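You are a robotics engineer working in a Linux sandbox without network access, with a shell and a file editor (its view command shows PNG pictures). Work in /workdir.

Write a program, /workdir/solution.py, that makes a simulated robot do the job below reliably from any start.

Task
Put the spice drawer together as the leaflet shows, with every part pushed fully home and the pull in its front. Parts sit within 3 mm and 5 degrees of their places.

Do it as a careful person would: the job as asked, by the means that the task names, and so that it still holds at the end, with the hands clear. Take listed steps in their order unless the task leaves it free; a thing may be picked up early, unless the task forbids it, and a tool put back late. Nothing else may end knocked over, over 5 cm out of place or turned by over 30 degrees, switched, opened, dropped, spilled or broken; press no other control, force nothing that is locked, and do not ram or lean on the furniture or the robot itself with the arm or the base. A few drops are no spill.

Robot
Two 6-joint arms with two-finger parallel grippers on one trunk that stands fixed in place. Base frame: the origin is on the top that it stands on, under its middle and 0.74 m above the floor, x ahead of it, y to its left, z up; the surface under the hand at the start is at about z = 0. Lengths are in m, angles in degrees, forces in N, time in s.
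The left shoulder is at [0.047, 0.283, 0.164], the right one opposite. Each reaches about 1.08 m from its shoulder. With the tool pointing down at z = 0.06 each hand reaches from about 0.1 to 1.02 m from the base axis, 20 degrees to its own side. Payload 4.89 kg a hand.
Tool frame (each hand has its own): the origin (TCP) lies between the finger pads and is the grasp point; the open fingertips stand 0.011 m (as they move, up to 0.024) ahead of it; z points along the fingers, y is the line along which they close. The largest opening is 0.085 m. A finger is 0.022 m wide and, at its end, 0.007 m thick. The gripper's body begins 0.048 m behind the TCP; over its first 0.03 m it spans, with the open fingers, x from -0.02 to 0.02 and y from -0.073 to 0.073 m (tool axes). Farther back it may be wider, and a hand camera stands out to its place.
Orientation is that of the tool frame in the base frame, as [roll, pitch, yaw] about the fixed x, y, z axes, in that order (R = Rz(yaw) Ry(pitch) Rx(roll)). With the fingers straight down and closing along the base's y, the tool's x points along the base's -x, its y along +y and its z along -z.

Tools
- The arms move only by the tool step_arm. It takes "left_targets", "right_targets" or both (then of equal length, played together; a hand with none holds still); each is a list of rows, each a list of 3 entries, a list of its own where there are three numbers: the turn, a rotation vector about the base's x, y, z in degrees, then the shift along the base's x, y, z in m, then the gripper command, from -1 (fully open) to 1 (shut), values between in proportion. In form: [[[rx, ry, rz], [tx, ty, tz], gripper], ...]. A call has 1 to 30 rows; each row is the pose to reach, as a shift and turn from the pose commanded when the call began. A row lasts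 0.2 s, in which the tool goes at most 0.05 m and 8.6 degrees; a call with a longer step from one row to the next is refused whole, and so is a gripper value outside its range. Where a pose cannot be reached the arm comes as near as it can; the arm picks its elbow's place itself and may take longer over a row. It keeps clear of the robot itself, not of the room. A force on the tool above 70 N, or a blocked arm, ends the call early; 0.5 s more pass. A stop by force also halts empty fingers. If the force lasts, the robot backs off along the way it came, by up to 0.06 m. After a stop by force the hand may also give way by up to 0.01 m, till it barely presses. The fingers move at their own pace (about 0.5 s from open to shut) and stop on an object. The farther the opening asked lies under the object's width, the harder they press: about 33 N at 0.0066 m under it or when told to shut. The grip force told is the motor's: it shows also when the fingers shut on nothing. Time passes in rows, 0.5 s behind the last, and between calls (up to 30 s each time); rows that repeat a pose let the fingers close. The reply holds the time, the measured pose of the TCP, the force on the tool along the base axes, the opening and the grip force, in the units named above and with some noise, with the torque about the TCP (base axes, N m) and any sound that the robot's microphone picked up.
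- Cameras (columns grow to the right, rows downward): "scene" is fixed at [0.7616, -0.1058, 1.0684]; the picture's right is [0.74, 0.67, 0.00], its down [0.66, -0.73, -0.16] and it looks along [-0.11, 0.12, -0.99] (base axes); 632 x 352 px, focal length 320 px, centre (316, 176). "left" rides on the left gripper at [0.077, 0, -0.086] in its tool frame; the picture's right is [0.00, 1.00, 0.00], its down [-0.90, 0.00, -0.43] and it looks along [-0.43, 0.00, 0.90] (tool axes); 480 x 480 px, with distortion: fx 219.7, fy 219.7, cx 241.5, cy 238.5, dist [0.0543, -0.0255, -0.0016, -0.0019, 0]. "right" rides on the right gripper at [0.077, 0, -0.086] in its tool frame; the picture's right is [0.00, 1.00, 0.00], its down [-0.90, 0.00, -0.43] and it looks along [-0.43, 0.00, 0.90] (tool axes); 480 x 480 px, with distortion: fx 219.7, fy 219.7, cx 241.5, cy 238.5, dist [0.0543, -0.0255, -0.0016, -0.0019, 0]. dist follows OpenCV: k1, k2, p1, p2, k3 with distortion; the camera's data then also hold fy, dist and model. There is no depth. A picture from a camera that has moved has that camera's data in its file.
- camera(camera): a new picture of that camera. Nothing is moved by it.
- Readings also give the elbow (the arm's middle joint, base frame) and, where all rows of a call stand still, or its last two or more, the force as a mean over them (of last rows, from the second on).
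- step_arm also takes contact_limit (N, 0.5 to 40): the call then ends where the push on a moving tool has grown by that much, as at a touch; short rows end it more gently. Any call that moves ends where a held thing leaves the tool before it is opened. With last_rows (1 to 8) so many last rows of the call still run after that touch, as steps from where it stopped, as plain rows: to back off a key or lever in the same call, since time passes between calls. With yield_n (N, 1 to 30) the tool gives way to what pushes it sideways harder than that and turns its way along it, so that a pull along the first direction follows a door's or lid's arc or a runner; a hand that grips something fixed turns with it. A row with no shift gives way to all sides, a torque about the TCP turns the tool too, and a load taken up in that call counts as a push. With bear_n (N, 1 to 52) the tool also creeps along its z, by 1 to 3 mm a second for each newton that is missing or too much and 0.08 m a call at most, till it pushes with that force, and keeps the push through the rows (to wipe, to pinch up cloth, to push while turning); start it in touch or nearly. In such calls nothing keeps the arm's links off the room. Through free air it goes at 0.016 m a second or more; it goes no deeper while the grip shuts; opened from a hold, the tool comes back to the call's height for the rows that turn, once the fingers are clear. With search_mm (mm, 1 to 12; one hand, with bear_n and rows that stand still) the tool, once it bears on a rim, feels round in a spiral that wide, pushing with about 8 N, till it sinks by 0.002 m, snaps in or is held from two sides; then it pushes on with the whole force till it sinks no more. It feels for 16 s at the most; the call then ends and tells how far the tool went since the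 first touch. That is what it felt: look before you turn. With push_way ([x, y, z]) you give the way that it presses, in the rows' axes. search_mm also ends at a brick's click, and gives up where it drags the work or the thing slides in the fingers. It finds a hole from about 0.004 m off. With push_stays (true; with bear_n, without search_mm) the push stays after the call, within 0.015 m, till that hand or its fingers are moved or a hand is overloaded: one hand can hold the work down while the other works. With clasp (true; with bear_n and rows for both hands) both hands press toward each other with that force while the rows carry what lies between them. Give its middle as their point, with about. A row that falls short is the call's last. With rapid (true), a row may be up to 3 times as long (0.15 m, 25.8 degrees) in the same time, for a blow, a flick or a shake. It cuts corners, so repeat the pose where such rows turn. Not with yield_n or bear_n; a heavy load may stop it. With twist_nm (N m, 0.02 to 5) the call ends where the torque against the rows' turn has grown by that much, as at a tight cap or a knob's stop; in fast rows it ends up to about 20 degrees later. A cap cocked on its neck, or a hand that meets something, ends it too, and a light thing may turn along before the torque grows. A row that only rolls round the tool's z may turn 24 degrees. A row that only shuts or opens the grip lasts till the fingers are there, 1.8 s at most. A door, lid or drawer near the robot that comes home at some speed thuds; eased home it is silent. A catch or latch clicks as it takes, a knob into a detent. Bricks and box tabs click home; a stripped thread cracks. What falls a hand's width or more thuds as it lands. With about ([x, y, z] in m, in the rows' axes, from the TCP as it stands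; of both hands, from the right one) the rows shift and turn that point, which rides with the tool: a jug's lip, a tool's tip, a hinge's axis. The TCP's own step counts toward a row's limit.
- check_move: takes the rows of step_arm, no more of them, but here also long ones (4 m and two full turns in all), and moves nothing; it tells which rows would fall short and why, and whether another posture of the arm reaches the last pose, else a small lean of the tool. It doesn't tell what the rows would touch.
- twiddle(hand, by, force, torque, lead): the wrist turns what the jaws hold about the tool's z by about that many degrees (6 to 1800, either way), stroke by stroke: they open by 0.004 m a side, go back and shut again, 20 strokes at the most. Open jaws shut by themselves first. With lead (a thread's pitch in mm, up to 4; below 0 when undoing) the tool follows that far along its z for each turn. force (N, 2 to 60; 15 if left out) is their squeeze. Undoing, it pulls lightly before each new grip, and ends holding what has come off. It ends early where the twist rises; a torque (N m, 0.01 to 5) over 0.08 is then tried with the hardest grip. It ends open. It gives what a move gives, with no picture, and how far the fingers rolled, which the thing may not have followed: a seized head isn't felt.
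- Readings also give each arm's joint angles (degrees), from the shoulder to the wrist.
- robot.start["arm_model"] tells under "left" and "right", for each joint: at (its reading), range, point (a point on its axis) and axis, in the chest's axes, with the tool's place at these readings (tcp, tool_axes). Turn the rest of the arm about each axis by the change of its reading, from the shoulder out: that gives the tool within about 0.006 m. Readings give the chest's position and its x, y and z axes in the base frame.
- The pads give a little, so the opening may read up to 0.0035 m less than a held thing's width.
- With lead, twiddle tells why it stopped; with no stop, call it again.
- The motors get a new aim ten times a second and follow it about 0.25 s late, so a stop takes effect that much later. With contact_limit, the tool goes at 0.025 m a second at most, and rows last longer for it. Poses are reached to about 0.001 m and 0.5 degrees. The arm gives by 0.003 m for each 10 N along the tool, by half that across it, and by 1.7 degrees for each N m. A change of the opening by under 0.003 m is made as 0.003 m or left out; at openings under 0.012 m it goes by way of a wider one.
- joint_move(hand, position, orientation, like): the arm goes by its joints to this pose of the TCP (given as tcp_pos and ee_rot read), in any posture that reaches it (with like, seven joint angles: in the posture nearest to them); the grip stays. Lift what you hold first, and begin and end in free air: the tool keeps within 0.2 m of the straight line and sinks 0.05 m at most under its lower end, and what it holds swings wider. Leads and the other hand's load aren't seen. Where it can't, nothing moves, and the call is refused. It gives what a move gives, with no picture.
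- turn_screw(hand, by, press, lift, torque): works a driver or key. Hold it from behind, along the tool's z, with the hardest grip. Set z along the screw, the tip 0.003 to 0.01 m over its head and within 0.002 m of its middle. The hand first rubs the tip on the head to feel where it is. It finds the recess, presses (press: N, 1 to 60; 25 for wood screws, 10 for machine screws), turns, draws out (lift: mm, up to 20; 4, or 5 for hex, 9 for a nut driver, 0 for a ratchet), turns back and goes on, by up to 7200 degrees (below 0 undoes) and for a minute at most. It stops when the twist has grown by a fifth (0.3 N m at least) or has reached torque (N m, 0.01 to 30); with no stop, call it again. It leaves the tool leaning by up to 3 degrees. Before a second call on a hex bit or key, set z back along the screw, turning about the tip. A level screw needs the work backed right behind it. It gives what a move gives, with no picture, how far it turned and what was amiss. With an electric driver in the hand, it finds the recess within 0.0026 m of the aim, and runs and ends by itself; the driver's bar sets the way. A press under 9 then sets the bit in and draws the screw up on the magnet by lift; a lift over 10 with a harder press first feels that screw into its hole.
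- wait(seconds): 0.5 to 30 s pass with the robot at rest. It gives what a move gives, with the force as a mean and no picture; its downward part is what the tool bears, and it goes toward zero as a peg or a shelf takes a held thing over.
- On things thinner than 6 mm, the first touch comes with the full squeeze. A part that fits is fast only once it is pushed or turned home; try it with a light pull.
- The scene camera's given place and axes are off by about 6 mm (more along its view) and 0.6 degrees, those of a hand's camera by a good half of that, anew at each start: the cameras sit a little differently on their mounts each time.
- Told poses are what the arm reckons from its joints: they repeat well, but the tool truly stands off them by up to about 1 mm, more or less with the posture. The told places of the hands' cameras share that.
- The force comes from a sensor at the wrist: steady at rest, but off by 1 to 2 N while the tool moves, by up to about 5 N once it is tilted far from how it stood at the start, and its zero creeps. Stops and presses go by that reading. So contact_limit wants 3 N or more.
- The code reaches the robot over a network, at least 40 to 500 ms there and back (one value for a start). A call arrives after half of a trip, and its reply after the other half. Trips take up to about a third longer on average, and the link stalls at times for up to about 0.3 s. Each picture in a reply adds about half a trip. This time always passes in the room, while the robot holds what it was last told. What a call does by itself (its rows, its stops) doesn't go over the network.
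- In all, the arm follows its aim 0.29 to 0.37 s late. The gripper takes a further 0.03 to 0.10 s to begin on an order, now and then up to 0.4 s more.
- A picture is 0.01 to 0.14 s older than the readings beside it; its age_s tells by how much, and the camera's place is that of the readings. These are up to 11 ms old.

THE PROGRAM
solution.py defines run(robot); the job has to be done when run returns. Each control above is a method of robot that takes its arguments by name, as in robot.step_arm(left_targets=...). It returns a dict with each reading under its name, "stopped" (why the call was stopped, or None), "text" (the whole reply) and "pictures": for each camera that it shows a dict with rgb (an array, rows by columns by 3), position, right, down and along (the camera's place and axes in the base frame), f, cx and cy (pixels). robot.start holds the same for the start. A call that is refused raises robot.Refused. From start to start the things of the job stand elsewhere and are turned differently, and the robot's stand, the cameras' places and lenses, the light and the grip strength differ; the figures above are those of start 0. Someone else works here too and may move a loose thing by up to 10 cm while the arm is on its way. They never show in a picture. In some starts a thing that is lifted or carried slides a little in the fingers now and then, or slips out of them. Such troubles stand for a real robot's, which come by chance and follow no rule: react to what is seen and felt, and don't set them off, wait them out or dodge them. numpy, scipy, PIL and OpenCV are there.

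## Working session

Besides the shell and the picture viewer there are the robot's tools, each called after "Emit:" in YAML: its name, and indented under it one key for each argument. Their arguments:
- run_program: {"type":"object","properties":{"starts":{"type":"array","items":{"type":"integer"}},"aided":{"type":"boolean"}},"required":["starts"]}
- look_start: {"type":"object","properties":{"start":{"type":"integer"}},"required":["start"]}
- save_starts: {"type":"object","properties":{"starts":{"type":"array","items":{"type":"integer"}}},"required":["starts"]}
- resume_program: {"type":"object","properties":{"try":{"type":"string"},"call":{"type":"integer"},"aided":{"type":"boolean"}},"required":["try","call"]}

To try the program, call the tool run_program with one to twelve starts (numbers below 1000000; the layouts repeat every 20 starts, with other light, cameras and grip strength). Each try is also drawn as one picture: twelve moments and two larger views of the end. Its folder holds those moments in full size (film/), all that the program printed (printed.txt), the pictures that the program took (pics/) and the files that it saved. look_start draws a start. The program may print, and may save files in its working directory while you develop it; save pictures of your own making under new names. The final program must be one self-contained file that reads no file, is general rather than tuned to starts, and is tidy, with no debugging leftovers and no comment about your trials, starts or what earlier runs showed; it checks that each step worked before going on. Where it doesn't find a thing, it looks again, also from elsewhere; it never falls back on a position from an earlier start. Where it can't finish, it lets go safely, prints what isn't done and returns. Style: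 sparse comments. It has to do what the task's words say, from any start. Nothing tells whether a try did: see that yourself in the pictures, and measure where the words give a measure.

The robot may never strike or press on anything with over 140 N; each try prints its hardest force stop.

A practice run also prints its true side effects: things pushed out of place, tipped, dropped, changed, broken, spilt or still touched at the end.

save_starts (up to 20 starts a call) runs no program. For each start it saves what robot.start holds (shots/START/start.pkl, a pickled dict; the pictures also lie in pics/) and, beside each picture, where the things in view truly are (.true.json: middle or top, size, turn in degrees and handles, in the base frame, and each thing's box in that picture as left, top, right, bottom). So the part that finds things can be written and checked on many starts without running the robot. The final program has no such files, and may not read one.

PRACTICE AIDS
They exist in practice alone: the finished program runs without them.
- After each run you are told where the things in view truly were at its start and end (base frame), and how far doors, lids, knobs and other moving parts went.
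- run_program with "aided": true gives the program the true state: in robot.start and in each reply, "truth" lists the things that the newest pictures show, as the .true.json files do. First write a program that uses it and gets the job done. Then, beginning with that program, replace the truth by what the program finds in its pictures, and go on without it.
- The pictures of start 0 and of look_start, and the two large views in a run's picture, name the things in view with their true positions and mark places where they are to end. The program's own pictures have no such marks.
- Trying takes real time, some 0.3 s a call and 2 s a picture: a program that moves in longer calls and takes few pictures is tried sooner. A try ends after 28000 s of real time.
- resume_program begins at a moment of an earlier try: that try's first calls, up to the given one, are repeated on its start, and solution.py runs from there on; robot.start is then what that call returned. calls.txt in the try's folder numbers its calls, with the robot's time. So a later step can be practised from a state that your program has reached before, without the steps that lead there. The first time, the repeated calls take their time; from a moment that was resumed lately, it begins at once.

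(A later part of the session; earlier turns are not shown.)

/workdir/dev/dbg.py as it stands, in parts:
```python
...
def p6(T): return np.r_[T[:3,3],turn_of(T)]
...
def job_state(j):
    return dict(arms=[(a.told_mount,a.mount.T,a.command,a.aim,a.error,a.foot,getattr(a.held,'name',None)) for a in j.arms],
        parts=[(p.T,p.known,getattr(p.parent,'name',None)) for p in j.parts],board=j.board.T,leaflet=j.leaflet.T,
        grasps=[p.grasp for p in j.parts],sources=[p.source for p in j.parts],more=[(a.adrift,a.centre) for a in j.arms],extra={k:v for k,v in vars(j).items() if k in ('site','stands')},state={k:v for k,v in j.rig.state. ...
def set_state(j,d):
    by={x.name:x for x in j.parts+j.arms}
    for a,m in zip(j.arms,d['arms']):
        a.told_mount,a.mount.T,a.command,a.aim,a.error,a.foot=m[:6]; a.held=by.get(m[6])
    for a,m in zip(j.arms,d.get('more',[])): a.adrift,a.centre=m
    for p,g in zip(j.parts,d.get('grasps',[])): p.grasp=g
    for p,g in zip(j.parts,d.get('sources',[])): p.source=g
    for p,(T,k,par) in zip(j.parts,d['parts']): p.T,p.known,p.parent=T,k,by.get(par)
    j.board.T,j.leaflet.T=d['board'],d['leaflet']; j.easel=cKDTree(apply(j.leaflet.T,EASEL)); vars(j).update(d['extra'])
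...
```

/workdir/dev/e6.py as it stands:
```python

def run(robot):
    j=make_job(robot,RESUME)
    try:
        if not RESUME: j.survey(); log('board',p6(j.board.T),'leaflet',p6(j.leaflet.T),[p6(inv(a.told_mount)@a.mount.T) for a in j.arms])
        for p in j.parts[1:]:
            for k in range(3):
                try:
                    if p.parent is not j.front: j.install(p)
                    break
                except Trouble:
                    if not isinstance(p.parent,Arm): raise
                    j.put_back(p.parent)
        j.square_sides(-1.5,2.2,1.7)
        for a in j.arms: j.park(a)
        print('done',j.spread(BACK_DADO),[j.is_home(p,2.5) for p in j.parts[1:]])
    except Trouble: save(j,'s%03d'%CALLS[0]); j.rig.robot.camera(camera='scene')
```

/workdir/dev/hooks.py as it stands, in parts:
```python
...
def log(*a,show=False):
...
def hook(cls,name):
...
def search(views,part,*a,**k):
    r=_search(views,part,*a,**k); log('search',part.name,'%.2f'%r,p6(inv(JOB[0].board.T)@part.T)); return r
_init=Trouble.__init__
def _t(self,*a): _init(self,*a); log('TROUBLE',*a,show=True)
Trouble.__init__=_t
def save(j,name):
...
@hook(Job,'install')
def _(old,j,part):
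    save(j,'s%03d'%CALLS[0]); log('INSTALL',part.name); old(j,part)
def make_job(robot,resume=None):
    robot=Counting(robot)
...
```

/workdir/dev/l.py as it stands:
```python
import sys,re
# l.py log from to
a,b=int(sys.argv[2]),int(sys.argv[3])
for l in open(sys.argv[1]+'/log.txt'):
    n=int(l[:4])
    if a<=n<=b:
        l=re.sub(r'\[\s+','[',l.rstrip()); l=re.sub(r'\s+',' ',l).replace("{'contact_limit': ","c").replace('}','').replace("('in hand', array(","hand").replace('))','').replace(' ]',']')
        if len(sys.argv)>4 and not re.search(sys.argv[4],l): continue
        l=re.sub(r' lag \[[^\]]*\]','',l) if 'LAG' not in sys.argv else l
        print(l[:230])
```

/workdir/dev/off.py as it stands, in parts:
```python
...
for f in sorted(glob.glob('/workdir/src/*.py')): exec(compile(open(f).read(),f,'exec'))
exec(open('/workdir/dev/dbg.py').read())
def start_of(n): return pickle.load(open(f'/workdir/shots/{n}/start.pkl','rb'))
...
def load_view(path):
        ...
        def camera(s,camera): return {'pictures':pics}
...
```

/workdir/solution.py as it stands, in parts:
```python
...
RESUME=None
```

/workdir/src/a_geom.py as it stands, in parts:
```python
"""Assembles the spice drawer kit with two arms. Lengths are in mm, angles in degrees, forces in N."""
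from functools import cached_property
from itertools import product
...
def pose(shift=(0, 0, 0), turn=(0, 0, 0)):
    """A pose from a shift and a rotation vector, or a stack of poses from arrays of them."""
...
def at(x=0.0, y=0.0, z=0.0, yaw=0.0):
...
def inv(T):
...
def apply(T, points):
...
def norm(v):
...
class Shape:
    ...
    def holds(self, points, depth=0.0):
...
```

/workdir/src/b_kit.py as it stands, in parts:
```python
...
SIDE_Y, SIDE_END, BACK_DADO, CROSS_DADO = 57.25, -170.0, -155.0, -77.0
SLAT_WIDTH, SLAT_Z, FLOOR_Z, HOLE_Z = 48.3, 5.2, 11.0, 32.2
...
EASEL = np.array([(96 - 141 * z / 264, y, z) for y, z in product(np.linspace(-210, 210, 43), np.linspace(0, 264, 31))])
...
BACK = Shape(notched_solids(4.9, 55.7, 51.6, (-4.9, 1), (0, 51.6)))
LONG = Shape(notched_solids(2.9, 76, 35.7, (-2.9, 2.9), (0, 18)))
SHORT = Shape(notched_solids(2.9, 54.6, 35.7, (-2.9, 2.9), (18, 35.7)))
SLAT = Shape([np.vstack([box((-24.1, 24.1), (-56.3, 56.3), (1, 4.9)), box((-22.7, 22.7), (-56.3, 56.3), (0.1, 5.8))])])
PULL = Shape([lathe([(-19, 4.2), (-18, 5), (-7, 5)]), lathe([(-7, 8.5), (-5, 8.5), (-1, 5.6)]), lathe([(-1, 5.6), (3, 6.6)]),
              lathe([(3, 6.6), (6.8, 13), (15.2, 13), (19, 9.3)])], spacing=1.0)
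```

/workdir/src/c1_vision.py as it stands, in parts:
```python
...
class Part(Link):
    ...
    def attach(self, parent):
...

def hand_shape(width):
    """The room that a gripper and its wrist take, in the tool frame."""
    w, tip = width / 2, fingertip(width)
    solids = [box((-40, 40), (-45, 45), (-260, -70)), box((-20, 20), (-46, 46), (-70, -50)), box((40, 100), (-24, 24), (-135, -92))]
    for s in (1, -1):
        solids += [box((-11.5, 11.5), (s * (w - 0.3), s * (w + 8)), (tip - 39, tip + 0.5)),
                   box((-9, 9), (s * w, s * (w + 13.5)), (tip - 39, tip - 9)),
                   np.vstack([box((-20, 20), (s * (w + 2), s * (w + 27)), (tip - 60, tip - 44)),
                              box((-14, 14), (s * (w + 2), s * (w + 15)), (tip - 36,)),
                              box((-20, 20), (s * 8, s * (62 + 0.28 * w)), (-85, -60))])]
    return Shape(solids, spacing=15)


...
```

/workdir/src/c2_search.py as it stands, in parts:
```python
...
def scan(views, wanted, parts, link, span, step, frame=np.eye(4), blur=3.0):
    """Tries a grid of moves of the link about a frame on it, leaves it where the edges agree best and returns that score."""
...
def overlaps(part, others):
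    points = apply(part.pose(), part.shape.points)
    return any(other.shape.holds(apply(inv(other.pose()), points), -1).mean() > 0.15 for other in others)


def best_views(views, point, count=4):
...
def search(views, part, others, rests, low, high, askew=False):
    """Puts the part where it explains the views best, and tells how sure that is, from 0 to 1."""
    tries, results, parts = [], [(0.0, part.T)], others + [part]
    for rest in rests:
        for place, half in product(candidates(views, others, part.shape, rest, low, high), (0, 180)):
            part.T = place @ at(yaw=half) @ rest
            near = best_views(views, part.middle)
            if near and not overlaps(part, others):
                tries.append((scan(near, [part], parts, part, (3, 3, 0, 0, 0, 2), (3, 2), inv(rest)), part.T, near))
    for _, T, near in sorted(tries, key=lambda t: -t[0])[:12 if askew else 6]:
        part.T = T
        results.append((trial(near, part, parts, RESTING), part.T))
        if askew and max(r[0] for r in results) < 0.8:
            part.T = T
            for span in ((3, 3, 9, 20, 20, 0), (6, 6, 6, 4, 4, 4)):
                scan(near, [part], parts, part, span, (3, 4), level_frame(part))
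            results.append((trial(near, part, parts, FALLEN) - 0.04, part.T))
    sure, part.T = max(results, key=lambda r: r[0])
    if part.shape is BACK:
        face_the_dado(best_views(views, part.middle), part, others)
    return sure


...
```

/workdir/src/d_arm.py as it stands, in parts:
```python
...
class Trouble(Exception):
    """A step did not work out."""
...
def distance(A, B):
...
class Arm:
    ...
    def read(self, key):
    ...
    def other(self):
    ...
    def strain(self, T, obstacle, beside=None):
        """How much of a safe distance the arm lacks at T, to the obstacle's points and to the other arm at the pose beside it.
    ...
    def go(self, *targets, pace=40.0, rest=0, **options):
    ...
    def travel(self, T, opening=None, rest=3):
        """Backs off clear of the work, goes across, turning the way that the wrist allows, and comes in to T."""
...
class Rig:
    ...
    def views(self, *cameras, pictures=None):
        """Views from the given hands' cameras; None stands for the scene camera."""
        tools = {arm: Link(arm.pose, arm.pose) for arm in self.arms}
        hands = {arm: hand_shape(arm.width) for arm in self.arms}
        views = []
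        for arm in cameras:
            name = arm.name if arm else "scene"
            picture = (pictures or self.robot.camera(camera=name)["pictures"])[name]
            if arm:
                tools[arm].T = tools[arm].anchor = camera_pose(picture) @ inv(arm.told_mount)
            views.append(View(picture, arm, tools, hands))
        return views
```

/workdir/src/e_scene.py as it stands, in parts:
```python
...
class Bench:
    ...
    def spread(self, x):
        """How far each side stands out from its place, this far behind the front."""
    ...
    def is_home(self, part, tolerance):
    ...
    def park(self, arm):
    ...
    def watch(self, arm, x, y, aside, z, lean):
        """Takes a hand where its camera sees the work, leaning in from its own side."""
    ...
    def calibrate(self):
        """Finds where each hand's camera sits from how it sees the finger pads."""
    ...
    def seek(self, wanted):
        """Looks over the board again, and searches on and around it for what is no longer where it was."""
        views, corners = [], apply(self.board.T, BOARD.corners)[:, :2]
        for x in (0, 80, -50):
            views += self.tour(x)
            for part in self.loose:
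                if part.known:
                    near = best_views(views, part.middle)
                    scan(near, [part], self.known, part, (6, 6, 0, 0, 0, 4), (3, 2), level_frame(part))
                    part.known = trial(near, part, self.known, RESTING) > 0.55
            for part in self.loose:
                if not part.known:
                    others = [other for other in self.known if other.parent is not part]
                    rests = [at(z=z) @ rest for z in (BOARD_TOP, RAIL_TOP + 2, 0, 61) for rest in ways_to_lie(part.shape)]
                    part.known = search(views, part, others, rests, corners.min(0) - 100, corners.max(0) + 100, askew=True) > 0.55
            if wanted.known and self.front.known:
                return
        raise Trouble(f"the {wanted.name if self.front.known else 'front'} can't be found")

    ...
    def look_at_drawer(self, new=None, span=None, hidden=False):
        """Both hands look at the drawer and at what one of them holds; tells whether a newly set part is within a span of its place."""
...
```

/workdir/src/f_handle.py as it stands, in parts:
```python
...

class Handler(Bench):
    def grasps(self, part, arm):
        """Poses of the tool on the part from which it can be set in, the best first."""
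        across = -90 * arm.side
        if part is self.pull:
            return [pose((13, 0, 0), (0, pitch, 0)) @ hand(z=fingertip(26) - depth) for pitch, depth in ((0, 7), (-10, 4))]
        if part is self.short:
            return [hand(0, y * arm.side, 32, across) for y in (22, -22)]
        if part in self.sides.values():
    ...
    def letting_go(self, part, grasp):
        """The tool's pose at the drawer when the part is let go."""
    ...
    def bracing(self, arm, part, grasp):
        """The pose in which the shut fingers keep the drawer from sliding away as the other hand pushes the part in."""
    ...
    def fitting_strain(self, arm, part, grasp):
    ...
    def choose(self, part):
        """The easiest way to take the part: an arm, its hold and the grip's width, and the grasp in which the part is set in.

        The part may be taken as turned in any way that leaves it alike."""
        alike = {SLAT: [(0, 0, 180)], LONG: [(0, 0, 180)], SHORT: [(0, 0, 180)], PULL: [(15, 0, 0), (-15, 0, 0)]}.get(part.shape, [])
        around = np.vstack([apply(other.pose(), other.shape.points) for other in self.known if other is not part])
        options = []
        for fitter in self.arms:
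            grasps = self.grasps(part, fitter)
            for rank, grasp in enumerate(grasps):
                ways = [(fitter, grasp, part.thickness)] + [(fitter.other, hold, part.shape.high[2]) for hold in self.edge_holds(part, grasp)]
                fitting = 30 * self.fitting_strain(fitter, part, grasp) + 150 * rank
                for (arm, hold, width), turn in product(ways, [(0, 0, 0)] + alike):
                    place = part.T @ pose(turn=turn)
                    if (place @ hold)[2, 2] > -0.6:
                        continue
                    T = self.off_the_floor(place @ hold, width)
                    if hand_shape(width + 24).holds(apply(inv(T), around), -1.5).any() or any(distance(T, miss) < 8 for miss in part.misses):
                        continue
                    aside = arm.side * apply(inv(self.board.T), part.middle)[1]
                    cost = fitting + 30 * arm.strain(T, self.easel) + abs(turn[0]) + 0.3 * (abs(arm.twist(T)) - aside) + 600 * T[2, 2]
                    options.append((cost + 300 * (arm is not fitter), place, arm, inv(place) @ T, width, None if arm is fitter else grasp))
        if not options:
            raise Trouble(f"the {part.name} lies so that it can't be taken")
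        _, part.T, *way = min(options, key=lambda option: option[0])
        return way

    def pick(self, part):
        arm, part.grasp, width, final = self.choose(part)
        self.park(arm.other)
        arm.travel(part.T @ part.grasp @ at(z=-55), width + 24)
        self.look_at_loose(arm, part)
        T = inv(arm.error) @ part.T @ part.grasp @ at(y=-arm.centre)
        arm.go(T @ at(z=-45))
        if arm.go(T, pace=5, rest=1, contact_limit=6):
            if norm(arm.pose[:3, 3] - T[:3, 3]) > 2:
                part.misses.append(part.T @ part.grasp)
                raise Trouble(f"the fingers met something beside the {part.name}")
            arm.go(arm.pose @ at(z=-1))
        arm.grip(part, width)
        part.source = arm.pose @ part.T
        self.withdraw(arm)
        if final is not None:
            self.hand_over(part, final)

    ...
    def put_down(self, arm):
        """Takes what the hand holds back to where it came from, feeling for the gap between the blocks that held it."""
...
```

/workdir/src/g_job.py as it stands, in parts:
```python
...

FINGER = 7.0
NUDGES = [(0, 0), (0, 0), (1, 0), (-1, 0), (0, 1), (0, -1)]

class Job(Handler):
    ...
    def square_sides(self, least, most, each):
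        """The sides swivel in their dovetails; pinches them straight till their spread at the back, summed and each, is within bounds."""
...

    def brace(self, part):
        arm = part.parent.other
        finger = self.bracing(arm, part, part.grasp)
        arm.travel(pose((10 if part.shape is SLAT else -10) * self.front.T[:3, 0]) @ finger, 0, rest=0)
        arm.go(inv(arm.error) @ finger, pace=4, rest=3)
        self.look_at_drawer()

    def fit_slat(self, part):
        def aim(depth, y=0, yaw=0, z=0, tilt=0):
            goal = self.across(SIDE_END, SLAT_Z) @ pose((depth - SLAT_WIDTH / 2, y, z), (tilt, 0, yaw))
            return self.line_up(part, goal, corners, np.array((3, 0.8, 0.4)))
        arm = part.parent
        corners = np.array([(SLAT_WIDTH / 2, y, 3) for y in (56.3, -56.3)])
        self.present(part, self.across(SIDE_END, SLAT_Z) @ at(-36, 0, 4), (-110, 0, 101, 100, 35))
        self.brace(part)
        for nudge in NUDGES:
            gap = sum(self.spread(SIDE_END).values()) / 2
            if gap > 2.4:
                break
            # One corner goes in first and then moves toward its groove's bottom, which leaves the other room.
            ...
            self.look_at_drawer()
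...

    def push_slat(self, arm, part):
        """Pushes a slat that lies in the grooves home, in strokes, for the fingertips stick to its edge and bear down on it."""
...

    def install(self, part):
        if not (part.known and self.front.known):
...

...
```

```bash
cd /workdir; python3 - <<'E'
def sub(f,a,b):
    s=open(f).read(); assert s.count(a)==1,(f,a,s.count(a)); open(f,'w').write(s.replace(a,b))
def cut(f,a,b,new=''):
    s=open(f).read(); i=s.index(a); k=s.index(b,i) if b else len(s); open(f,'w').write(s[:i]+new+s[k:])
f='/workdir/src/g_job.py'
sub(f,"""    def brace(self, part):
        arm = part.parent.other
""","""    def brace(self, arm, part):
""")
s=open(f).read().replace("self.brace(part)","self.brace(arm.other, part)"); open(f,'w').write(s)
sub(f,"FINGER = 7.0\n","ATTEMPTS = 6\nFINGER = 7.0\n")
cut(f,"    def install(",None,'''    def resume(self, part):
        """Goes on with a part that has been found again, if it is in the drawer; tells whether it is home then."""
        part.T = min((part.T @ pose(turn=turn) for turn in turns_alike(part.shape)), key=lambda T: distance(T, self.front.T @ part.home))
        x, y, z = apply(inv(self.front.T), part.T[:3, 3])
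        part.attach(self.front)
        if part.shape is SLAT and SIDE_END + 3 < x < 0 and abs(y) < 5 and abs(z - SLAT_Z) < 2.5:
            arm = min(self.arms, key=lambda arm: self.fitting_strain(arm, part, self.grasps(part, arm)[0]))
            part.grasp = self.grasps(part, arm)[0]
            self.park(arm.other)
            arm.travel(at(z=50) @ self.letting_go(part, part.grasp), 0)
            self.brace(arm.other, part, part)
            self.push_slat(arm, part)
        elif not self.is_home(part, 2.2 if part is self.pull else 7):
            part.attach(None)
        return part.parent is self.front

    def install(self, part, attempt):
        if attempt or not (part.known and self.front.known):
            self.recover(part, attempt)
            if self.resume(part):
                return
        if len(self.drawer) > 2:
            self.square_sides({SLAT: -1.2, BACK: -0.3}.get(part.shape, -2), 3, 4.5)
        self.pick(part)
        fitting = {SLAT: self.fit_slat, BACK: self.fit_back, LONG: self.fit_long, SHORT: self.fit_short, PULL: self.fit_pull}
        fitting.get(part.shape, self.fit_side)(part)

    def finish(self, attempt):
        if attempt:
            self.recover(self.front, attempt)
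        else:
            self.inspect()
        self.square_sides(-1.5, 2.2, 1.3)
        for part in self.parts[1:]:
            if not self.is_home(part, 2.8):
                raise Trouble(f"the {part.name} is not in its place")

    def inspect(self):
        for arm in self.arms:
            self.park(arm)
        for arm in self.arms:
            self.watch(arm, -45, 0, 101, 110, 35)
        self.look_at_drawer()

    def clear_hands(self, attempt):
        for arm in self.arms[::(-1) ** attempt]:
            if arm.held:
                self.put_down(arm)
            self.park(arm)

    def recover(self, part, attempt):
        """Empties the hands and finds out anew how things stand; a front that has been moved goes back to its place."""
        self.clear_hands(attempt)
        part.attach(None)
        self.seek(part)
        if len(self.drawer) > 1:
            self.inspect()
        elif self.front.stand is not None and distance(self.front.T, self.front.stand) > 20:
            self.pick(self.front)
            self.front.source = self.front.stand
            self.put_down(self.front.parent)

    def persist(self, step, *arguments):
        for attempt in range(ATTEMPTS):
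            try:
                return step(*arguments, attempt)
            except (Trouble, self.rig.robot.Refused) as trouble:
                reason = trouble
        raise Trouble(reason)


def run(robot):
    job = Job(robot)
    left = job.parts[1:]
    try:
        job.calibrate()
        job.persist(job.survey)
        while left:
            job.persist(job.install, left[0])
            left.pop(0)
        job.persist(job.finish)
        print("The drawer is put together.")
    except Trouble as trouble:
        print(f"Not finished: {trouble}. Still to set in: {', '.join(part.name for part in left) or 'nothing'}.")
    try:
        job.persist(job.clear_hands)
    except Trouble as trouble:
        print(f"The hands are not clear: {trouble}.")
''')
sub(f,"            self.brace(arm.other, part, part)\n","            self.brace(arm.other, part)\n")
sub(f,"""        arm.go(inv(arm.error) @ finger, pace=4, rest=3)
        self.look_at_drawer()
""","""        arm.go(inv(arm.error) @ finger, pace=4, rest=3)
        self.look_at_drawer(part if part.parent is self.front else None, (6, 0, 0, 0, 0, 0))
""")
f='/workdir/src/f_handle.py'
sub(f,"""        alike = {SLAT: [(0, 0, 180)], LONG: [(0, 0, 180)], SHORT: [(0, 0, 180)], PULL: [(15, 0, 0), (-15, 0, 0)]}.get(part.shape, [])
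        around = np.vstack([apply(other.pose(), other.shape.points) for other in self.known if other is not part])
""","""        around = np.vstack([apply(other.pose(), other.shape.points) for other in self.known + [self.leaflet] if other is not part])
""")
sub(f,"""            grasps = self.grasps(part, fitter)
            for rank, grasp in enumerate(grasps):
""","""            for rank, grasp in enumerate(self.grasps(part, fitter)):
""")
sub(f,"product(ways, [(0, 0, 0)] + alike)","product(ways, turns_alike(part.shape))")
sub(f,""".any() or any(distance(T, miss) < 8 for miss in part.misses):""",""".any():""")
sub(f,"""                    options.append((cost + 300 * (arm is not fitter), place""","""                    cost += 300 * (arm is not fitter) + 500 * sum(norm(T[:3, 3] - miss) < 9 for miss in part.misses)
                    options.append((cost, place""")
sub(f,"part.misses.append(part.T @ part.grasp)","part.misses.append(T[:3, 3])")
sub(f,"class Handler(Bench):",'''def turns_alike(shape):
    """Turns that leave a part looking the same."""
    return [(0, 0, 0)] + [(0, 0, 180)] * (shape in (SLAT, LONG, SHORT)) + [(15, 0, 0), (-15, 0, 0)] * (shape is PULL)


class Handler(Bench):''')
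sub(f,'''and the grasp in which the part is set in.

        The part may be taken as turned in any way that leaves it alike."""''','''and the other hand's grasp if that has to take over."""''')
sub('/workdir/src/a_geom.py',"import cached_property","import cache, cached_property")
sub('/workdir/src/c1_vision.py',"def hand_shape(","@cache\ndef hand_shape(")
sub('/workdir/src/d_arm.py',"hand_shape(arm.width)","hand_shape(round(arm.width))")
sub('/workdir/src/c2_search.py',"""    points = apply(part.pose(), part.shape.points)
    return any(other.shape.holds(apply(inv(other.pose()), points), -1).mean() > 0.15 for other in others)""","""    core = apply(part.pose(), 0.6 * part.shape.points + 0.4 * part.shape.middle)
    return any(other.shape.holds(apply(inv(other.pose()), core), -1).mean() > 0.3 for other in others)""")
sub('/workdir/src/e_scene.py',"""                if part.known:
                    near = best_views(views, part.middle)
                    scan(""","""                near = best_views(views, part.middle)
                if part.known and near:
                    scan(""")
# dev harness
f='/workdir/dev/hooks.py'
sub(f,"""def _(old,j,part):
    save(j,'s%03d'%CALLS[0]); log('INSTALL',part.name); old(j,part)
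""","""def _(old,j,part,attempt):
    save(j,'s%03d'%CALLS[0]); log('INSTALL',part.name,attempt); old(j,part,attempt)
@hook(Job,'finish')
def _(old,j,attempt):
    save(j,'s%03d'%CALLS[0]); log('INSTALL finish',attempt); old(j,attempt)
@hook(Job,'choose')
def _(old,j,part):
    w=old(j,part); log('CHOOSE',part.name,w[0].name,p6(w[1]),w[2],w[3] is not None,'strain %.0f'%w[0].strain(part.T@w[1],j.easel)); return w
""")
sub(f,"log('TROUBLE',*a,show=True)","log('TROUBLE',*a,show=not isinstance(a[0],Exception))")
sub(f,"p6(inv(JOB[0].board.T)@part.T)); return r","p6(inv(JOB[0].board.T)@part.T),'mid',part.middle); return r")
f='/workdir/dev/dbg.py'
sub(f,"sources=[p.source for p in j.parts],more=[(a.adrift,a.centre) for a in j.arms]","sources=[p.source for p in j.parts],stands=[p.stand for p in j.parts],more=[(a.adrift,a.centre,a.held_width) for a in j.arms]")
sub(f,"a.adrift,a.centre=m","a.adrift,a.centre,a.held_width=(*m,getattr(a.held,'thickness',0))[:3]")
sub(f,"    for p,(T,k,par)","    for p,g in zip(j.parts,d.get('stands',[])): p.stand=g\n    for p,(T,k,par)")
open('/workdir/dev/e6.py','w').write('''
def run(robot):
    j=make_job(robot,RESUME)
    try:
        if not RESUME: j.calibrate(); j.persist(j.survey); log('board',p6(j.board.T),'leaflet',p6(j.leaflet.T),[p6(inv(a.told_mount)@a.mount.T) for a in j.arms])
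        for p in j.parts[1:]:
            if p.parent is not j.front: j.persist(j.install,p)
        j.persist(j.finish)
        print('done',np.array(list(j.spread(BACK_DADO).values())))
    except Trouble: save(j,'s%03d'%CALLS[0]); j.rig.robot.camera(camera='scene')
    j.persist(j.clear_hands)
''')
E
dev/mk.sh e6; cat > dev/t_choice.py <<'E'
exec(open('/workdir/dev/off.py').read())
L=pickle.load(open('/workdir/dev/layouts.pkl','rb'))
j=load_view('/workdir/runs/032_start52/v009.pkl'); rel=[inv(j.board.T)@p.T for p in j.parts]
for n in range(20):
    j.board.T,j.leaflet.T=L[n]; j.easel=cKDTree(apply(j.leaflet.T,EASEL))
    for p,T in zip(j.parts,rel): p.T=j.board.T@T
    out=[]; t=time.time()
    for p in j.parts[1:]:
        a,g,w,f=j.choose(p); k=int(np.argmin([distance(g,G) for G in j.grasps(p,a)]))
        s='%s%s %2.0f/%2.0f'%(a.name[0],k or ' ',a.strain(p.T@g,j.easel),j.fitting_strain(a,p,g))
        if p in (j.slats[0],j.pull):
            B=inv(j.front.T)@j.bracing(a.other,p,g); s+=' (%.0f,%.0f)'%tuple(-np.degrees(np.arcsin(B[:2,2])))
        out.append(s)
    print('%2d'%n,' | '.join(out),'%.0fs'%(time.time()-t))
E
python3 dev/t_choice.py
```

```text
 0 l   0/ 0 | r   0/ 0 | r   0/ 0 (20,10) | r   0/ 0 | r   0/ 0 | l   0/ 0 | l   0/ 0 | l   0/ 0 | l   0/ 0 (-20,-0) 3s
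 1 l   0/ 0 | r   0/ 0 | r   0/ 5 (1,20) | r   0/ 5 | r   0/ 5 | l   0/ 0 | l   0/ 0 | l   3/ 0 | l1 11/ 0 (-20,-0) 2s
 2 l   0/ 0 | r   0/ 0 | r   0/ 0 (20,10) | r   0/ 0 | r   0/ 0 | l   0/ 0 | l   0/ 0 | l   0/ 0 | l   0/ 0 (-20,-0) 3s
 3 l   0/ 0 | r   0/ 0 | r   0/ 0 (20,0) | r   0/ 0 | r   0/ 0 | l   0/ 0 | l   0/ 0 | l   0/ 0 | l   0/ 0 (-20,-0) 3s
 4 l   0/ 0 | r   0/ 0 | r   0/ 0 (1,10) | r   0/ 0 | r   0/ 0 | l   0/ 0 | l   0/ 0 | l   0/ 0 | l   0/ 0 (-20,-0) 2s
 5 l   0/ 0 | r   0/ 0 | r   0/ 0 (12,0) | r   0/ 0 | r   0/ 0 | l   0/ 0 | l   0/ 0 | l   0/ 0 | l   0/ 0 (-20,-0) 2s
 6 l   0/ 0 | r   0/ 0 | r   0/ 0 (20,0) | l   0/ 0 | r   0/ 0 | l   0/ 0 | l   0/ 0 | l   0/ 0 | l   0/ 0 (-12,-0) 2s
 7 l   0/ 0 | r   0/ 0 | r   0/ 0 (20,0) | r   0/ 0 | r   0/ 0 | l   0/ 0 | l   0/ 0 | l   0/ 0 | l   0/ 0 (-20,-0) 2s
 8 l   0/ 0 | r   0/ 0 | r   0/ 0 (20,0) | r   0/ 0 | r   0/ 0 | l   0/ 0 | l   0/ 0 | l   0/ 0 | l   0/ 0 (-20,-0) 2s
 9 l   0/ 0 | r   0/ 0 | r   0/ 0 (6,10) | r   0/ 0 | r   0/ 0 | l   0/ 0 | l   0/ 0 | l   0/ 0 | l   4/ 0 (-20,-0) 2s
10 l   0/ 0 | r   0/ 0 | r   0/ 0 (6,10) | r   0/ 0 | r   0/ 0 | l   0/ 0 | l   0/ 0 | l   2/ 0 | l1  7/ 0 (-12,-0) 2s
11 l   0/ 0 | r   0/ 0 | r   0/ 0 (20,10) | r   0/ 0 | r   0/ 0 | l   0/ 0 | l   0/ 0 | l   0/ 0 | l   0/ 0 (-20,-0) 2s
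12 r   0/ 0 | r   0/ 0 | l   0/ 0 (20,-0) | r   0/10 | l   0/ 0 | r   0/ 0 | r   0/ 0 | r   0/ 0 | r   0/ 0 (-12,0) 2s
13 l   0/ 0 | r   0/ 0 | r   0/ 0 (20,0) | r   0/ 0 | r   0/ 0 | l   0/ 0 | l   0/ 0 | l   0/ 0 | l   0/ 0 (-20,-0) 2s
14 l   0/ 0 | r   0/ 0 | r   0/ 0 (19,20) | r   0/ 0 | r   0/ 0 | l   0/ 0 | l   0/ 0 | l   0/ 0 | l   0/ 0 (-20,-0) 2s
15 l   0/ 0 | r   0/ 0 | r   0/ 0 (19,20) | r   0/ 0 | r   0/ 0 | l   0/ 0 | l   0/ 0 | l   0/ 0 | l   0/ 0 (-20,-0) 2s
16 l   0/ 0 | r   0/ 0 | r   0/ 0 (19,20) | r   0/ 0 | r   0/ 0 | l   0/ 0 | l   0/ 0 | l   0/ 0 | l   0/ 0 (-20,-0) 2s
17 l   0/ 0 | r   0/ 0 | r   0/ 0 (20,0) | r   0/ 0 | r   0/ 0 | l   0/ 0 | l   0/ 0 | l   0/ 0 | l   0/ 0 (-20,-0) 3s
18 l   0/ 0 | r   0/ 0 | r   0/ 0 (20,0) | r   0/ 0 | r   0/ 0 | l   0/ 0 | l   0/ 0 | l   0/ 0 | l   0/ 0 (-20,-0) 2s
19 l   0/ 0 | l   0/ 0 | r   6/ 0 (20,10) | r   7/ 0 | r  12/ 0 | l   0/ 0 | l   0/ 0 | l   0/ 0 | l   0/ 0 (-20,-0) 2s
```

Emit:
run_program:
  starts: [72,79,66,61,64,70,74]
  aided: true

```text
start 72: the program ran to its end; ended at 664 s after 317 calls; force stops 0; side effects: none; picture: runs/033_start72/film.png
truly, at the start (base frame, m): left drawer side middle [0.471, -0.115, 0.035], turned 90.0 degrees; right drawer side middle [0.471, 0.205, 0.035], turned 90.0 degrees; cedar bottom slat middle [0.405, -0.255, 0.021], turned 93.0 degrees; cedar bottom slat middle [0.49, -0.255, 0.021], turned 88.0 degrees; cedar bottom slat middle [0.575, -0.255, 0.021], turned 92.0 degrees; ash drawer back middle [0.39, 0.335, 0.035], turned 90.0 degrees; long cherry divider middle [0.45, 0.345, 0.027], turned 90.0 degrees; short cherry divider middle [0.51, 0.335, 0.027], turned 90.0 degrees; turned beech pull middle [0.599, 0.301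, 0.022], turned 90.0 degrees; spice drawer leaflet middle [0.182, 0.109, 0.133], turned 96.0 degrees; walnut drawer front middle [0.564, 0.045, 0.038], turned 90.0 degrees; spice drawer kit board middle [0.5, 0.045, 0.011], turned 90.0 degrees
truly, at the end (base frame, m): left drawer side middle [0.48, -0.014, 0.035], turned 92.0 degrees; right drawer side middle [0.475, 0.1, 0.035], turned 92.0 degrees; cedar bottom slat middle [0.436, 0.041, 0.017], turned 92.0 degrees; cedar bottom slat middle [0.532, 0.045, 0.017], turned 92.0 degrees; cedar bottom slat middle [0.484, 0.043, 0.017], turned 92.0 degrees; ash drawer back middle [0.406, 0.04, 0.035], turned 92.0 degrees; long cherry divider middle [0.484, 0.043, 0.038], turned 3.0 degrees; short cherry divider middle [0.484, 0.043, 0.038], turned 92.0 degrees; turned beech pull middle [0.582, 0.047, 0.041], turned 94.0 degrees
  66   163 TROUBLE the left arm can't reach where it should
done [-0.24  0.4 ]

start 79: the program crashed; ended at 170 s after 94 calls; force stops 0; side effects: none; picture: runs/033_start79/film.png
truly, at the start (base frame, m): left drawer side middle [0.521, -0.265, 0.035], turned 90.0 degrees; right drawer side middle [0.521, 0.055, 0.035], turned 90.0 degrees; cedar bottom slat middle [0.455, -0.405, 0.021], turned 93.0 degrees; cedar bottom slat middle [0.54, -0.405, 0.021], turned 88.0 degrees; cedar bottom slat middle [0.625, -0.405, 0.021], turned 92.0 degrees; ash drawer back middle [0.44, 0.185, 0.035], turned 90.0 degrees; long cherry divider middle [0.5, 0.195, 0.027], turned 90.0 degrees; short cherry divider middle [0.56, 0.185, 0.027], turned 90.0 degrees; turned beech pull middle [0.649, 0.151, 0.022], turned 90.0 degrees; walnut drawer front middle [0.614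, -0.105, 0.038], turned 90.0 degrees; spice drawer kit board middle [0.55, -0.105, 0.011], turned 90.0 degrees; spice drawer leaflet middle [0.204, -0.042, 0.133], turned 77.0 degrees
truly, at the end (base frame, m): left drawer side middle [0.522, -0.265, 0.035], turned 90.0 degrees; right drawer side middle [0.525, -0.049, 0.035], turned 90.0 degrees; cedar bottom slat middle [0.455, -0.405, 0.021], turned 93.0 degrees; cedar bottom slat middle [0.54, -0.405, 0.021], turned 88.0 degrees; cedar bottom slat middle [0.625, -0.405, 0.021], turned 92.0 degrees; ash drawer back middle [0.44, 0.185, 0.035], turned 90.0 degrees; long cherry divider middle [0.5, 0.195, 0.027], turned 90.0 degrees; short cherry divider middle [0.56, 0.185, 0.027], turned 90.0 degrees; turned beech pull middle [0.649, 0.151, 0.022], turned 91.0 degrees; walnut drawer front middle [0.614, -0.106, 0.038], turned 90.0 degrees; spice drawer kit board middle [0.55, -0.105, 0.011], turned 90.0 degrees; spice drawer leaflet middle [0.215, -0.041, 0.133], turned 79.0 degrees
  53   126 TROUBLE the right arm can't reach where it should
  56   128 TROUBLE the left arm can't reach where it should
  69   145 TROUBLE the left arm can't reach where it should
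  72   148 TROUBLE the left arm can't reach where it should
  75   151 TROUBLE the left arm can't reach where it should
  79   154 TROUBLE the left arm can't reach where it should
  82   158 TROUBLE the left arm can't reach where it should
  85   161 TROUBLE the left arm can't reach where it should
  88   164 TROUBLE the left arm can't reach where it should
  91   167 TROUBLE the left arm can't reach where it should
  94   170 TROUBLE the left arm can't reach where it should
Traceback (most recent call last):
  File "solution.py", line 1557, in run
    j.persist(j.clear_hands)
    ~~~~~~~~~^^^^^^^^^^^^^^^
  File "solution.py", line 1423, in persist
    raise Trouble(reason)
<run_path>.Trouble: the left arm can't reach where it should

start 66: the program ran to its end; ended at 630 s after 278 calls; force stops 0; side effects: none; picture: runs/033_start66/film.png
truly, at the start (base frame, m): left drawer side middle [0.52, -0.137, 0.035], turned 135.0 degrees; right drawer side middle [0.294, 0.089, 0.035], turned 135.0 degrees; cedar bottom slat middle [0.573, -0.283, 0.021], turned 138.0 degrees; cedar bottom slat middle [0.633, -0.223, 0.021], turned 133.0 degrees; cedar bottom slat middle [0.693, -0.163, 0.021], turned 137.0 degrees; ash drawer back middle [0.145, 0.124, 0.035], turned 135.0 degrees; long cherry divider middle [0.18, 0.173, 0.027], turned 135.0 degrees; short cherry divider middle [0.23, 0.209, 0.027], turned 135.0 degrees; turned beech pull middle [0.317, 0.248, 0.022], turned 135.0 degrees; walnut drawer front middle [0.473, 0.042, 0.038], turned 135.0 degrees; spice drawer kit board middle [0.428, -0.004, 0.011], turned 135.0 degrees; spice drawer leaflet middle [0.207, -0.239, 0.133], turned 126.0 degrees
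truly, at the end (base frame, m): left drawer side middle [0.451, -0.062, 0.035], turned 135.0 degrees; right drawer side middle [0.371, 0.02, 0.035], turned 134.0 degrees; cedar bottom slat middle [0.415, -0.016, 0.017], turned -46.0 degrees; cedar bottom slat middle [0.45, 0.018, 0.017], turned -46.0 degrees; cedar bottom slat middle [0.381, -0.049, 0.017], turned 134.0 degrees; ash drawer back middle [0.36, -0.07, 0.035], turned 134.0 degrees; long cherry divider middle [0.415, -0.016, 0.038], turned -136.0 degrees; short cherry divider middle [0.415, -0.016, 0.038], turned -46.0 degrees; turned beech pull middle [0.486, 0.053, 0.04], turned 135.0 degrees
done [-0.6   1.11]

start 61: the program ran to its end; ended at 934 s after 510 calls; force stops 0; side effects: none; picture: runs/033_start61/film.png
truly, at the start (base frame, m): left drawer side middle [0.521, -0.115, 0.035], turned 90.0 degrees; right drawer side middle [0.521, 0.205, 0.035], turned 90.0 degrees; cedar bottom slat middle [0.455, -0.255, 0.021], turned 93.0 degrees; cedar bottom slat middle [0.54, -0.255, 0.021], turned 88.0 degrees; cedar bottom slat middle [0.625, -0.255, 0.021], turned 92.0 degrees; ash drawer back middle [0.44, 0.335, 0.035], turned 90.0 degrees; long cherry divider middle [0.5, 0.345, 0.027], turned 90.0 degrees; short cherry divider middle [0.56, 0.335, 0.027], turned 90.0 degrees; turned beech pull middle [0.649, 0.301, 0.022], turned 90.0 degrees; walnut drawer front middle [0.614, 0.045, 0.038], turned 90.0 degrees; spice drawer kit board middle [0.55, 0.045, 0.011], turned 90.0 degrees; spice drawer leaflet middle [0.199, 0.046, 0.133], turned 91.0 degrees
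truly, at the end (base frame, m): left drawer side middle [0.533, -0.014, 0.035], turned 94.0 degrees; right drawer side middle [0.525, 0.1, 0.035], turned 94.0 degrees; cedar bottom slat middle [0.487, 0.04, 0.017], turned 94.0 degrees; cedar bottom slat middle [0.583, 0.047, 0.017], turned 94.0 degrees; cedar bottom slat middle [0.535, 0.043, 0.017], turned 94.0 degrees; ash drawer back middle [0.458, 0.038, 0.035], turned 94.0 degrees; long cherry divider middle [0.535, 0.043, 0.038], turned 4.0 degrees; short cherry divider middle [0.535, 0.043, 0.038], turned -86.0 degrees; turned beech pull middle [0.633, 0.05, 0.04], turned 96.0 degrees
 293   538 TROUBLE the short divider does not go in
 391   712 TROUBLE the short divider does not go in
done [-0.07  0.32]

start 64: the program ran to its end; ended at 641 s after 271 calls; force stops 0; side effects: none; picture: runs/033_start64/film.png
truly, at the start (base frame, m): left drawer side middle [0.521, -0.215, 0.035], turned 90.0 degrees; right drawer side middle [0.521, 0.105, 0.035], turned 90.0 degrees; cedar bottom slat middle [0.455, -0.355, 0.021], turned 93.0 degrees; cedar bottom slat middle [0.54, -0.355, 0.021], turned 88.0 degrees; cedar bottom slat middle [0.625, -0.355, 0.021], turned 92.0 degrees; ash drawer back middle [0.44, 0.235, 0.035], turned 90.0 degrees; long cherry divider middle [0.5, 0.245, 0.027], turned 90.0 degrees; short cherry divider middle [0.56, 0.235, 0.027], turned 90.0 degrees; turned beech pull middle [0.649, 0.201, 0.022], turned 90.0 degrees; walnut drawer front middle [0.614, -0.055, 0.038], turned 90.0 degrees; spice drawer kit board middle [0.55, -0.055, 0.011], turned 90.0 degrees; spice drawer leaflet middle [0.204, 0.025, 0.133], turned 93.0 degrees
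truly, at the end (base frame, m): left drawer side middle [0.528, -0.113, 0.035], turned 91.0 degrees; right drawer side middle [0.527, 0.002, 0.035], turned 90.0 degrees; cedar bottom slat middle [0.534, -0.056, 0.017], turned -89.0 degrees; cedar bottom slat middle [0.582, -0.055, 0.017], turned -89.0 degrees; cedar bottom slat middle [0.486, -0.056, 0.017], turned -89.0 degrees; ash drawer back middle [0.456, -0.057, 0.035], turned 91.0 degrees; long cherry divider middle [0.534, -0.056, 0.038], turned -179.0 degrees; short cherry divider middle [0.534, -0.056, 0.038], turned 90.0 degrees; turned beech pull middle [0.632, -0.054, 0.04], turned 92.0 degrees
done [-0.04  1.11]

start 70: the program ran to its end; ended at 594 s after 284 calls; force stops 0; side effects: none; picture: runs/033_start70/film.png
truly, at the start (base frame, m): left drawer side middle [0.521, -0.115, 0.035], turned 90.0 degrees; right drawer side middle [0.521, 0.205, 0.035], turned 90.0 degrees; cedar bottom slat middle [0.455, -0.255, 0.021], turned 93.0 degrees; cedar bottom slat middle [0.54, -0.255, 0.021], turned 88.0 degrees; cedar bottom slat middle [0.625, -0.255, 0.021], turned 92.0 degrees; ash drawer back middle [0.44, 0.335, 0.035], turned 90.0 degrees; long cherry divider middle [0.5, 0.345, 0.027], turned 90.0 degrees; short cherry divider middle [0.56, 0.335, 0.027], turned 90.0 degrees; turned beech pull middle [0.649, 0.301, 0.022], turned 90.0 degrees; walnut drawer front middle [0.614, 0.045, 0.038], turned 90.0 degrees; spice drawer kit board middle [0.55, 0.045, 0.011], turned 90.0 degrees
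truly, at the end (base frame, m): left drawer side middle [0.531, -0.012, 0.035], turned 90.0 degrees; right drawer side middle [0.531, 0.102, 0.035], turned 90.0 degrees; cedar bottom slat middle [0.49, 0.045, 0.017], turned 90.0 degrees; cedar bottom slat middle [0.586, 0.045, 0.017], turned 90.0 degrees; cedar bottom slat middle [0.538, 0.045, 0.017], turned 90.0 degrees; ash drawer back middle [0.46, 0.045, 0.035], turned 90.0 degrees; long cherry divider middle [0.538, 0.045, 0.038], turned 0.0 degrees; short cherry divider middle [0.538, 0.044, 0.038], turned -90.0 degrees; turned beech pull middle [0.636, 0.044, 0.041], turned 91.0 degrees
done [ 1.05 -0.27]

start 74: the program ran to its end; ended at 913 s after 362 calls; force stops 0; side effects: none; picture: runs/033_start74/film.png
truly, at the start (base frame, m): left drawer side middle [0.521, -0.115, 0.035], turned 90.0 degrees; right drawer side middle [0.521, 0.205, 0.035], turned 90.0 degrees; cedar bottom slat middle [0.455, -0.255, 0.021], turned 93.0 degrees; cedar bottom slat middle [0.54, -0.255, 0.021], turned 88.0 degrees; cedar bottom slat middle [0.625, -0.255, 0.021], turned 92.0 degrees; ash drawer back middle [0.44, 0.335, 0.035], turned 90.0 degrees; long cherry divider middle [0.5, 0.345, 0.027], turned 90.0 degrees; short cherry divider middle [0.56, 0.335, 0.027], turned 90.0 degrees; turned beech pull middle [0.649, 0.301, 0.022], turned 90.0 degrees; walnut drawer front middle [0.614, 0.045, 0.038], turned 90.0 degrees; spice drawer kit board middle [0.55, 0.045, 0.011], turned 90.0 degrees; spice drawer leaflet middle [0.236, 0.02, 0.133], turned 85.0 degrees
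truly, at the end (base frame, m): left drawer side middle [0.525, -0.012, 0.035], turned 90.0 degrees; right drawer side middle [0.525, 0.102, 0.035], turned 90.0 degrees; cedar bottom slat middle [0.483, 0.046, 0.017], turned 90.0 degrees; cedar bottom slat middle [0.58, 0.045, 0.017], turned 90.0 degrees; cedar bottom slat middle [0.532, 0.045, 0.017], turned 90.0 degrees; ash drawer back middle [0.454, 0.046, 0.035], turned 90.0 degrees; long cherry divider middle [0.531, 0.046, 0.038], turned 0.0 degrees; short cherry divider middle [0.532, 0.046, 0.038], turned 90.0 degrees; turned beech pull middle [0.63, 0.045, 0.04], turned 90.0 degrees
 181   454 TROUBLE the long divider has slid in the fingers
 245   612 TROUBLE the short divider slipped out of the fingers
done [ 0.39 -0.27]
```

```bash
cd /workdir; python3 dev/l.py runs/033_start79 44 72 '^ *[0-9]+ [0-9]+ (l|r|CHOOSE|TROUBLE|INSTALL) ' | sed -E 's/F \[[^]]*\] M \[[^]]*\]//; s/part \[[^]]*\]//; s/hand out of reach, approached as far as the arm can//' | cut -c1-150; python3 dev/l.py runs/033_start72 56 70 '^ *[0-9]+ [0-9]+ (l|r|CHOOSE|TROUBLE|INSTALL) ' | sed -E 's/F \[[^]]*\] M \[[^]]*\]//; s/part \[[^]]*\]//; s/hand out of reach, approached as far as the arm can//' | cut -c1-150; python3 dev/mont.py /tmp/m.png 2 1.3 - runs/033_start79/film/{08,11}*.png
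```

```text
 44 110 INSTALL left side 0
 44 110 CHOOSE left side left [-43. 0. 42. -0. 180. 0.] 10 False strain 0
 45 114 r 9 at [519.6 -220. 480.1]  w 0.0
 46 117 l 12 at [560.9 -265.2 106.]  w 33.9
 48 118 l 1 at [559.8 -266.2 95.1]  w 33.9
 49 120 l 10 c6 at [559.8 -265.9 49.5]  w 33.9
 50 122 l 1 at [559.7 -266. 50.3]  w 10.1
 51 122 l 2 at [559.8 -266. 66.1]  w 10.1 
 52 125 l 7 at [562.4 -163.8 140.9]  w 10.1 
 53 126 TROUBLE the right arm can't reach where it should
 53 126 r 14 at [544.7 -229.4 401.]  w 0.0 right : row 4 (row 4: the arm would meet the other arm; short by 0.033 m and 4.0 degrees)
 53 126 INSTALL left side 1
 54 127 r 1 at [544.6 -229.4 401.]  w 0.0
 55 127 INSTALL left side 2
 56 128 TROUBLE the left arm can't reach where it should
 56 128 l 3 at [562.1 -164.2 141.8]  w 10.1  left : row 1 (row 1: the arm would meet the other arm; short by
 56 128 INSTALL left side 3
 57 129 r 1 at [545.8 -229.7 400.8]  w 0.0
 59 132 r 5 at [519.7 -220. 480.4]  w 0.0
 60 133 l 3 at [562.2 -164.1 157.9]  w 10.1 
 61 134 l 1 at [562.2 -164.1 157.8]  w 10.1 
 62 134 l 1 at [562.2 -164.1 157.8]  w 10.1 
 64 137 l 6 at [560. -266. 100.]  w 10.1 
 65 138 l 1 at [560.1 -265.9 103.6]  w 10.1 
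 66 142 l 15 c4 at [560.4 -265.8 50.]  w 10.1 
 67 143 l 1 at [560.6 -265.7 49.]  w 14.0
 68 144 l 1 at [560.6 -265.7 48.9]  w 22.1
 69 145 TROUBLE the left arm can't reach where it should
 69 145 l 19 at [558.6 -252.4 159.2]  w 22.1 left : row 4 (row 4: the arm would meet the other arm; short by 0.023 m and 0.0 degrees)
 69 145 INSTALL left side 4
 70 146 l 1 at [558.6 -252.4 158.9]  w 22.1
 72 148 TROUBLE the left arm can't reach where it should
 72 148 l 17 at [558.6 -252.4 159.]  w 22.1 left : row 2 (row 2: the arm would meet the other arm; short by 0.038 m and 0.0 degrees)
 72 148 INSTALL left side 5
 56 142 r 5 c5 at [514.8 -13. 104.9]  w 9.9 
 57 144 r 5 c5 at [516.3 -12.8 104.6]  w 9.9 
 58 146 r 5 c5 at [516.2 -12.9 99.8]  w 9.9 
 59 149 r 11 c12 at [516.6 -12.8 52.9]  w 9.9 
 60 151 r 6 at [516.5 -12.9 50.9]  w 9.9 
 61 152 r 1 at [516.1 -13. 50.6]  w 19.5
 62 154 r 5 at [516.2 -13. 110.7]  w 19.5
 64 154 INSTALL first slat 0
 64 154 CHOOSE first slat left [0. 0. 18.6 127.28 127.28 -0.] 48 False strain 0
 65 159 r 12 at [519.6 -220.1 479.4]  w 19.5
 66 163 TROUBLE the left arm can't reach where it should
 66 163 l 19 at [492.3 -201.4 154.2]  w 72.5 left : row 13 (row 13: the arm would meet the other arm; short by 0.027 m and 8.0 degrees)
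 66 163 INSTALL first slat 1
 67 164 l 1 at [492.3 -201.2 154.1]  w 72.5
 69 169 l 16 at [519.7 220.1 480.]  w 72.5
 70 174 l 17 at [498.5 294.3 175.1]  w 72.5
```

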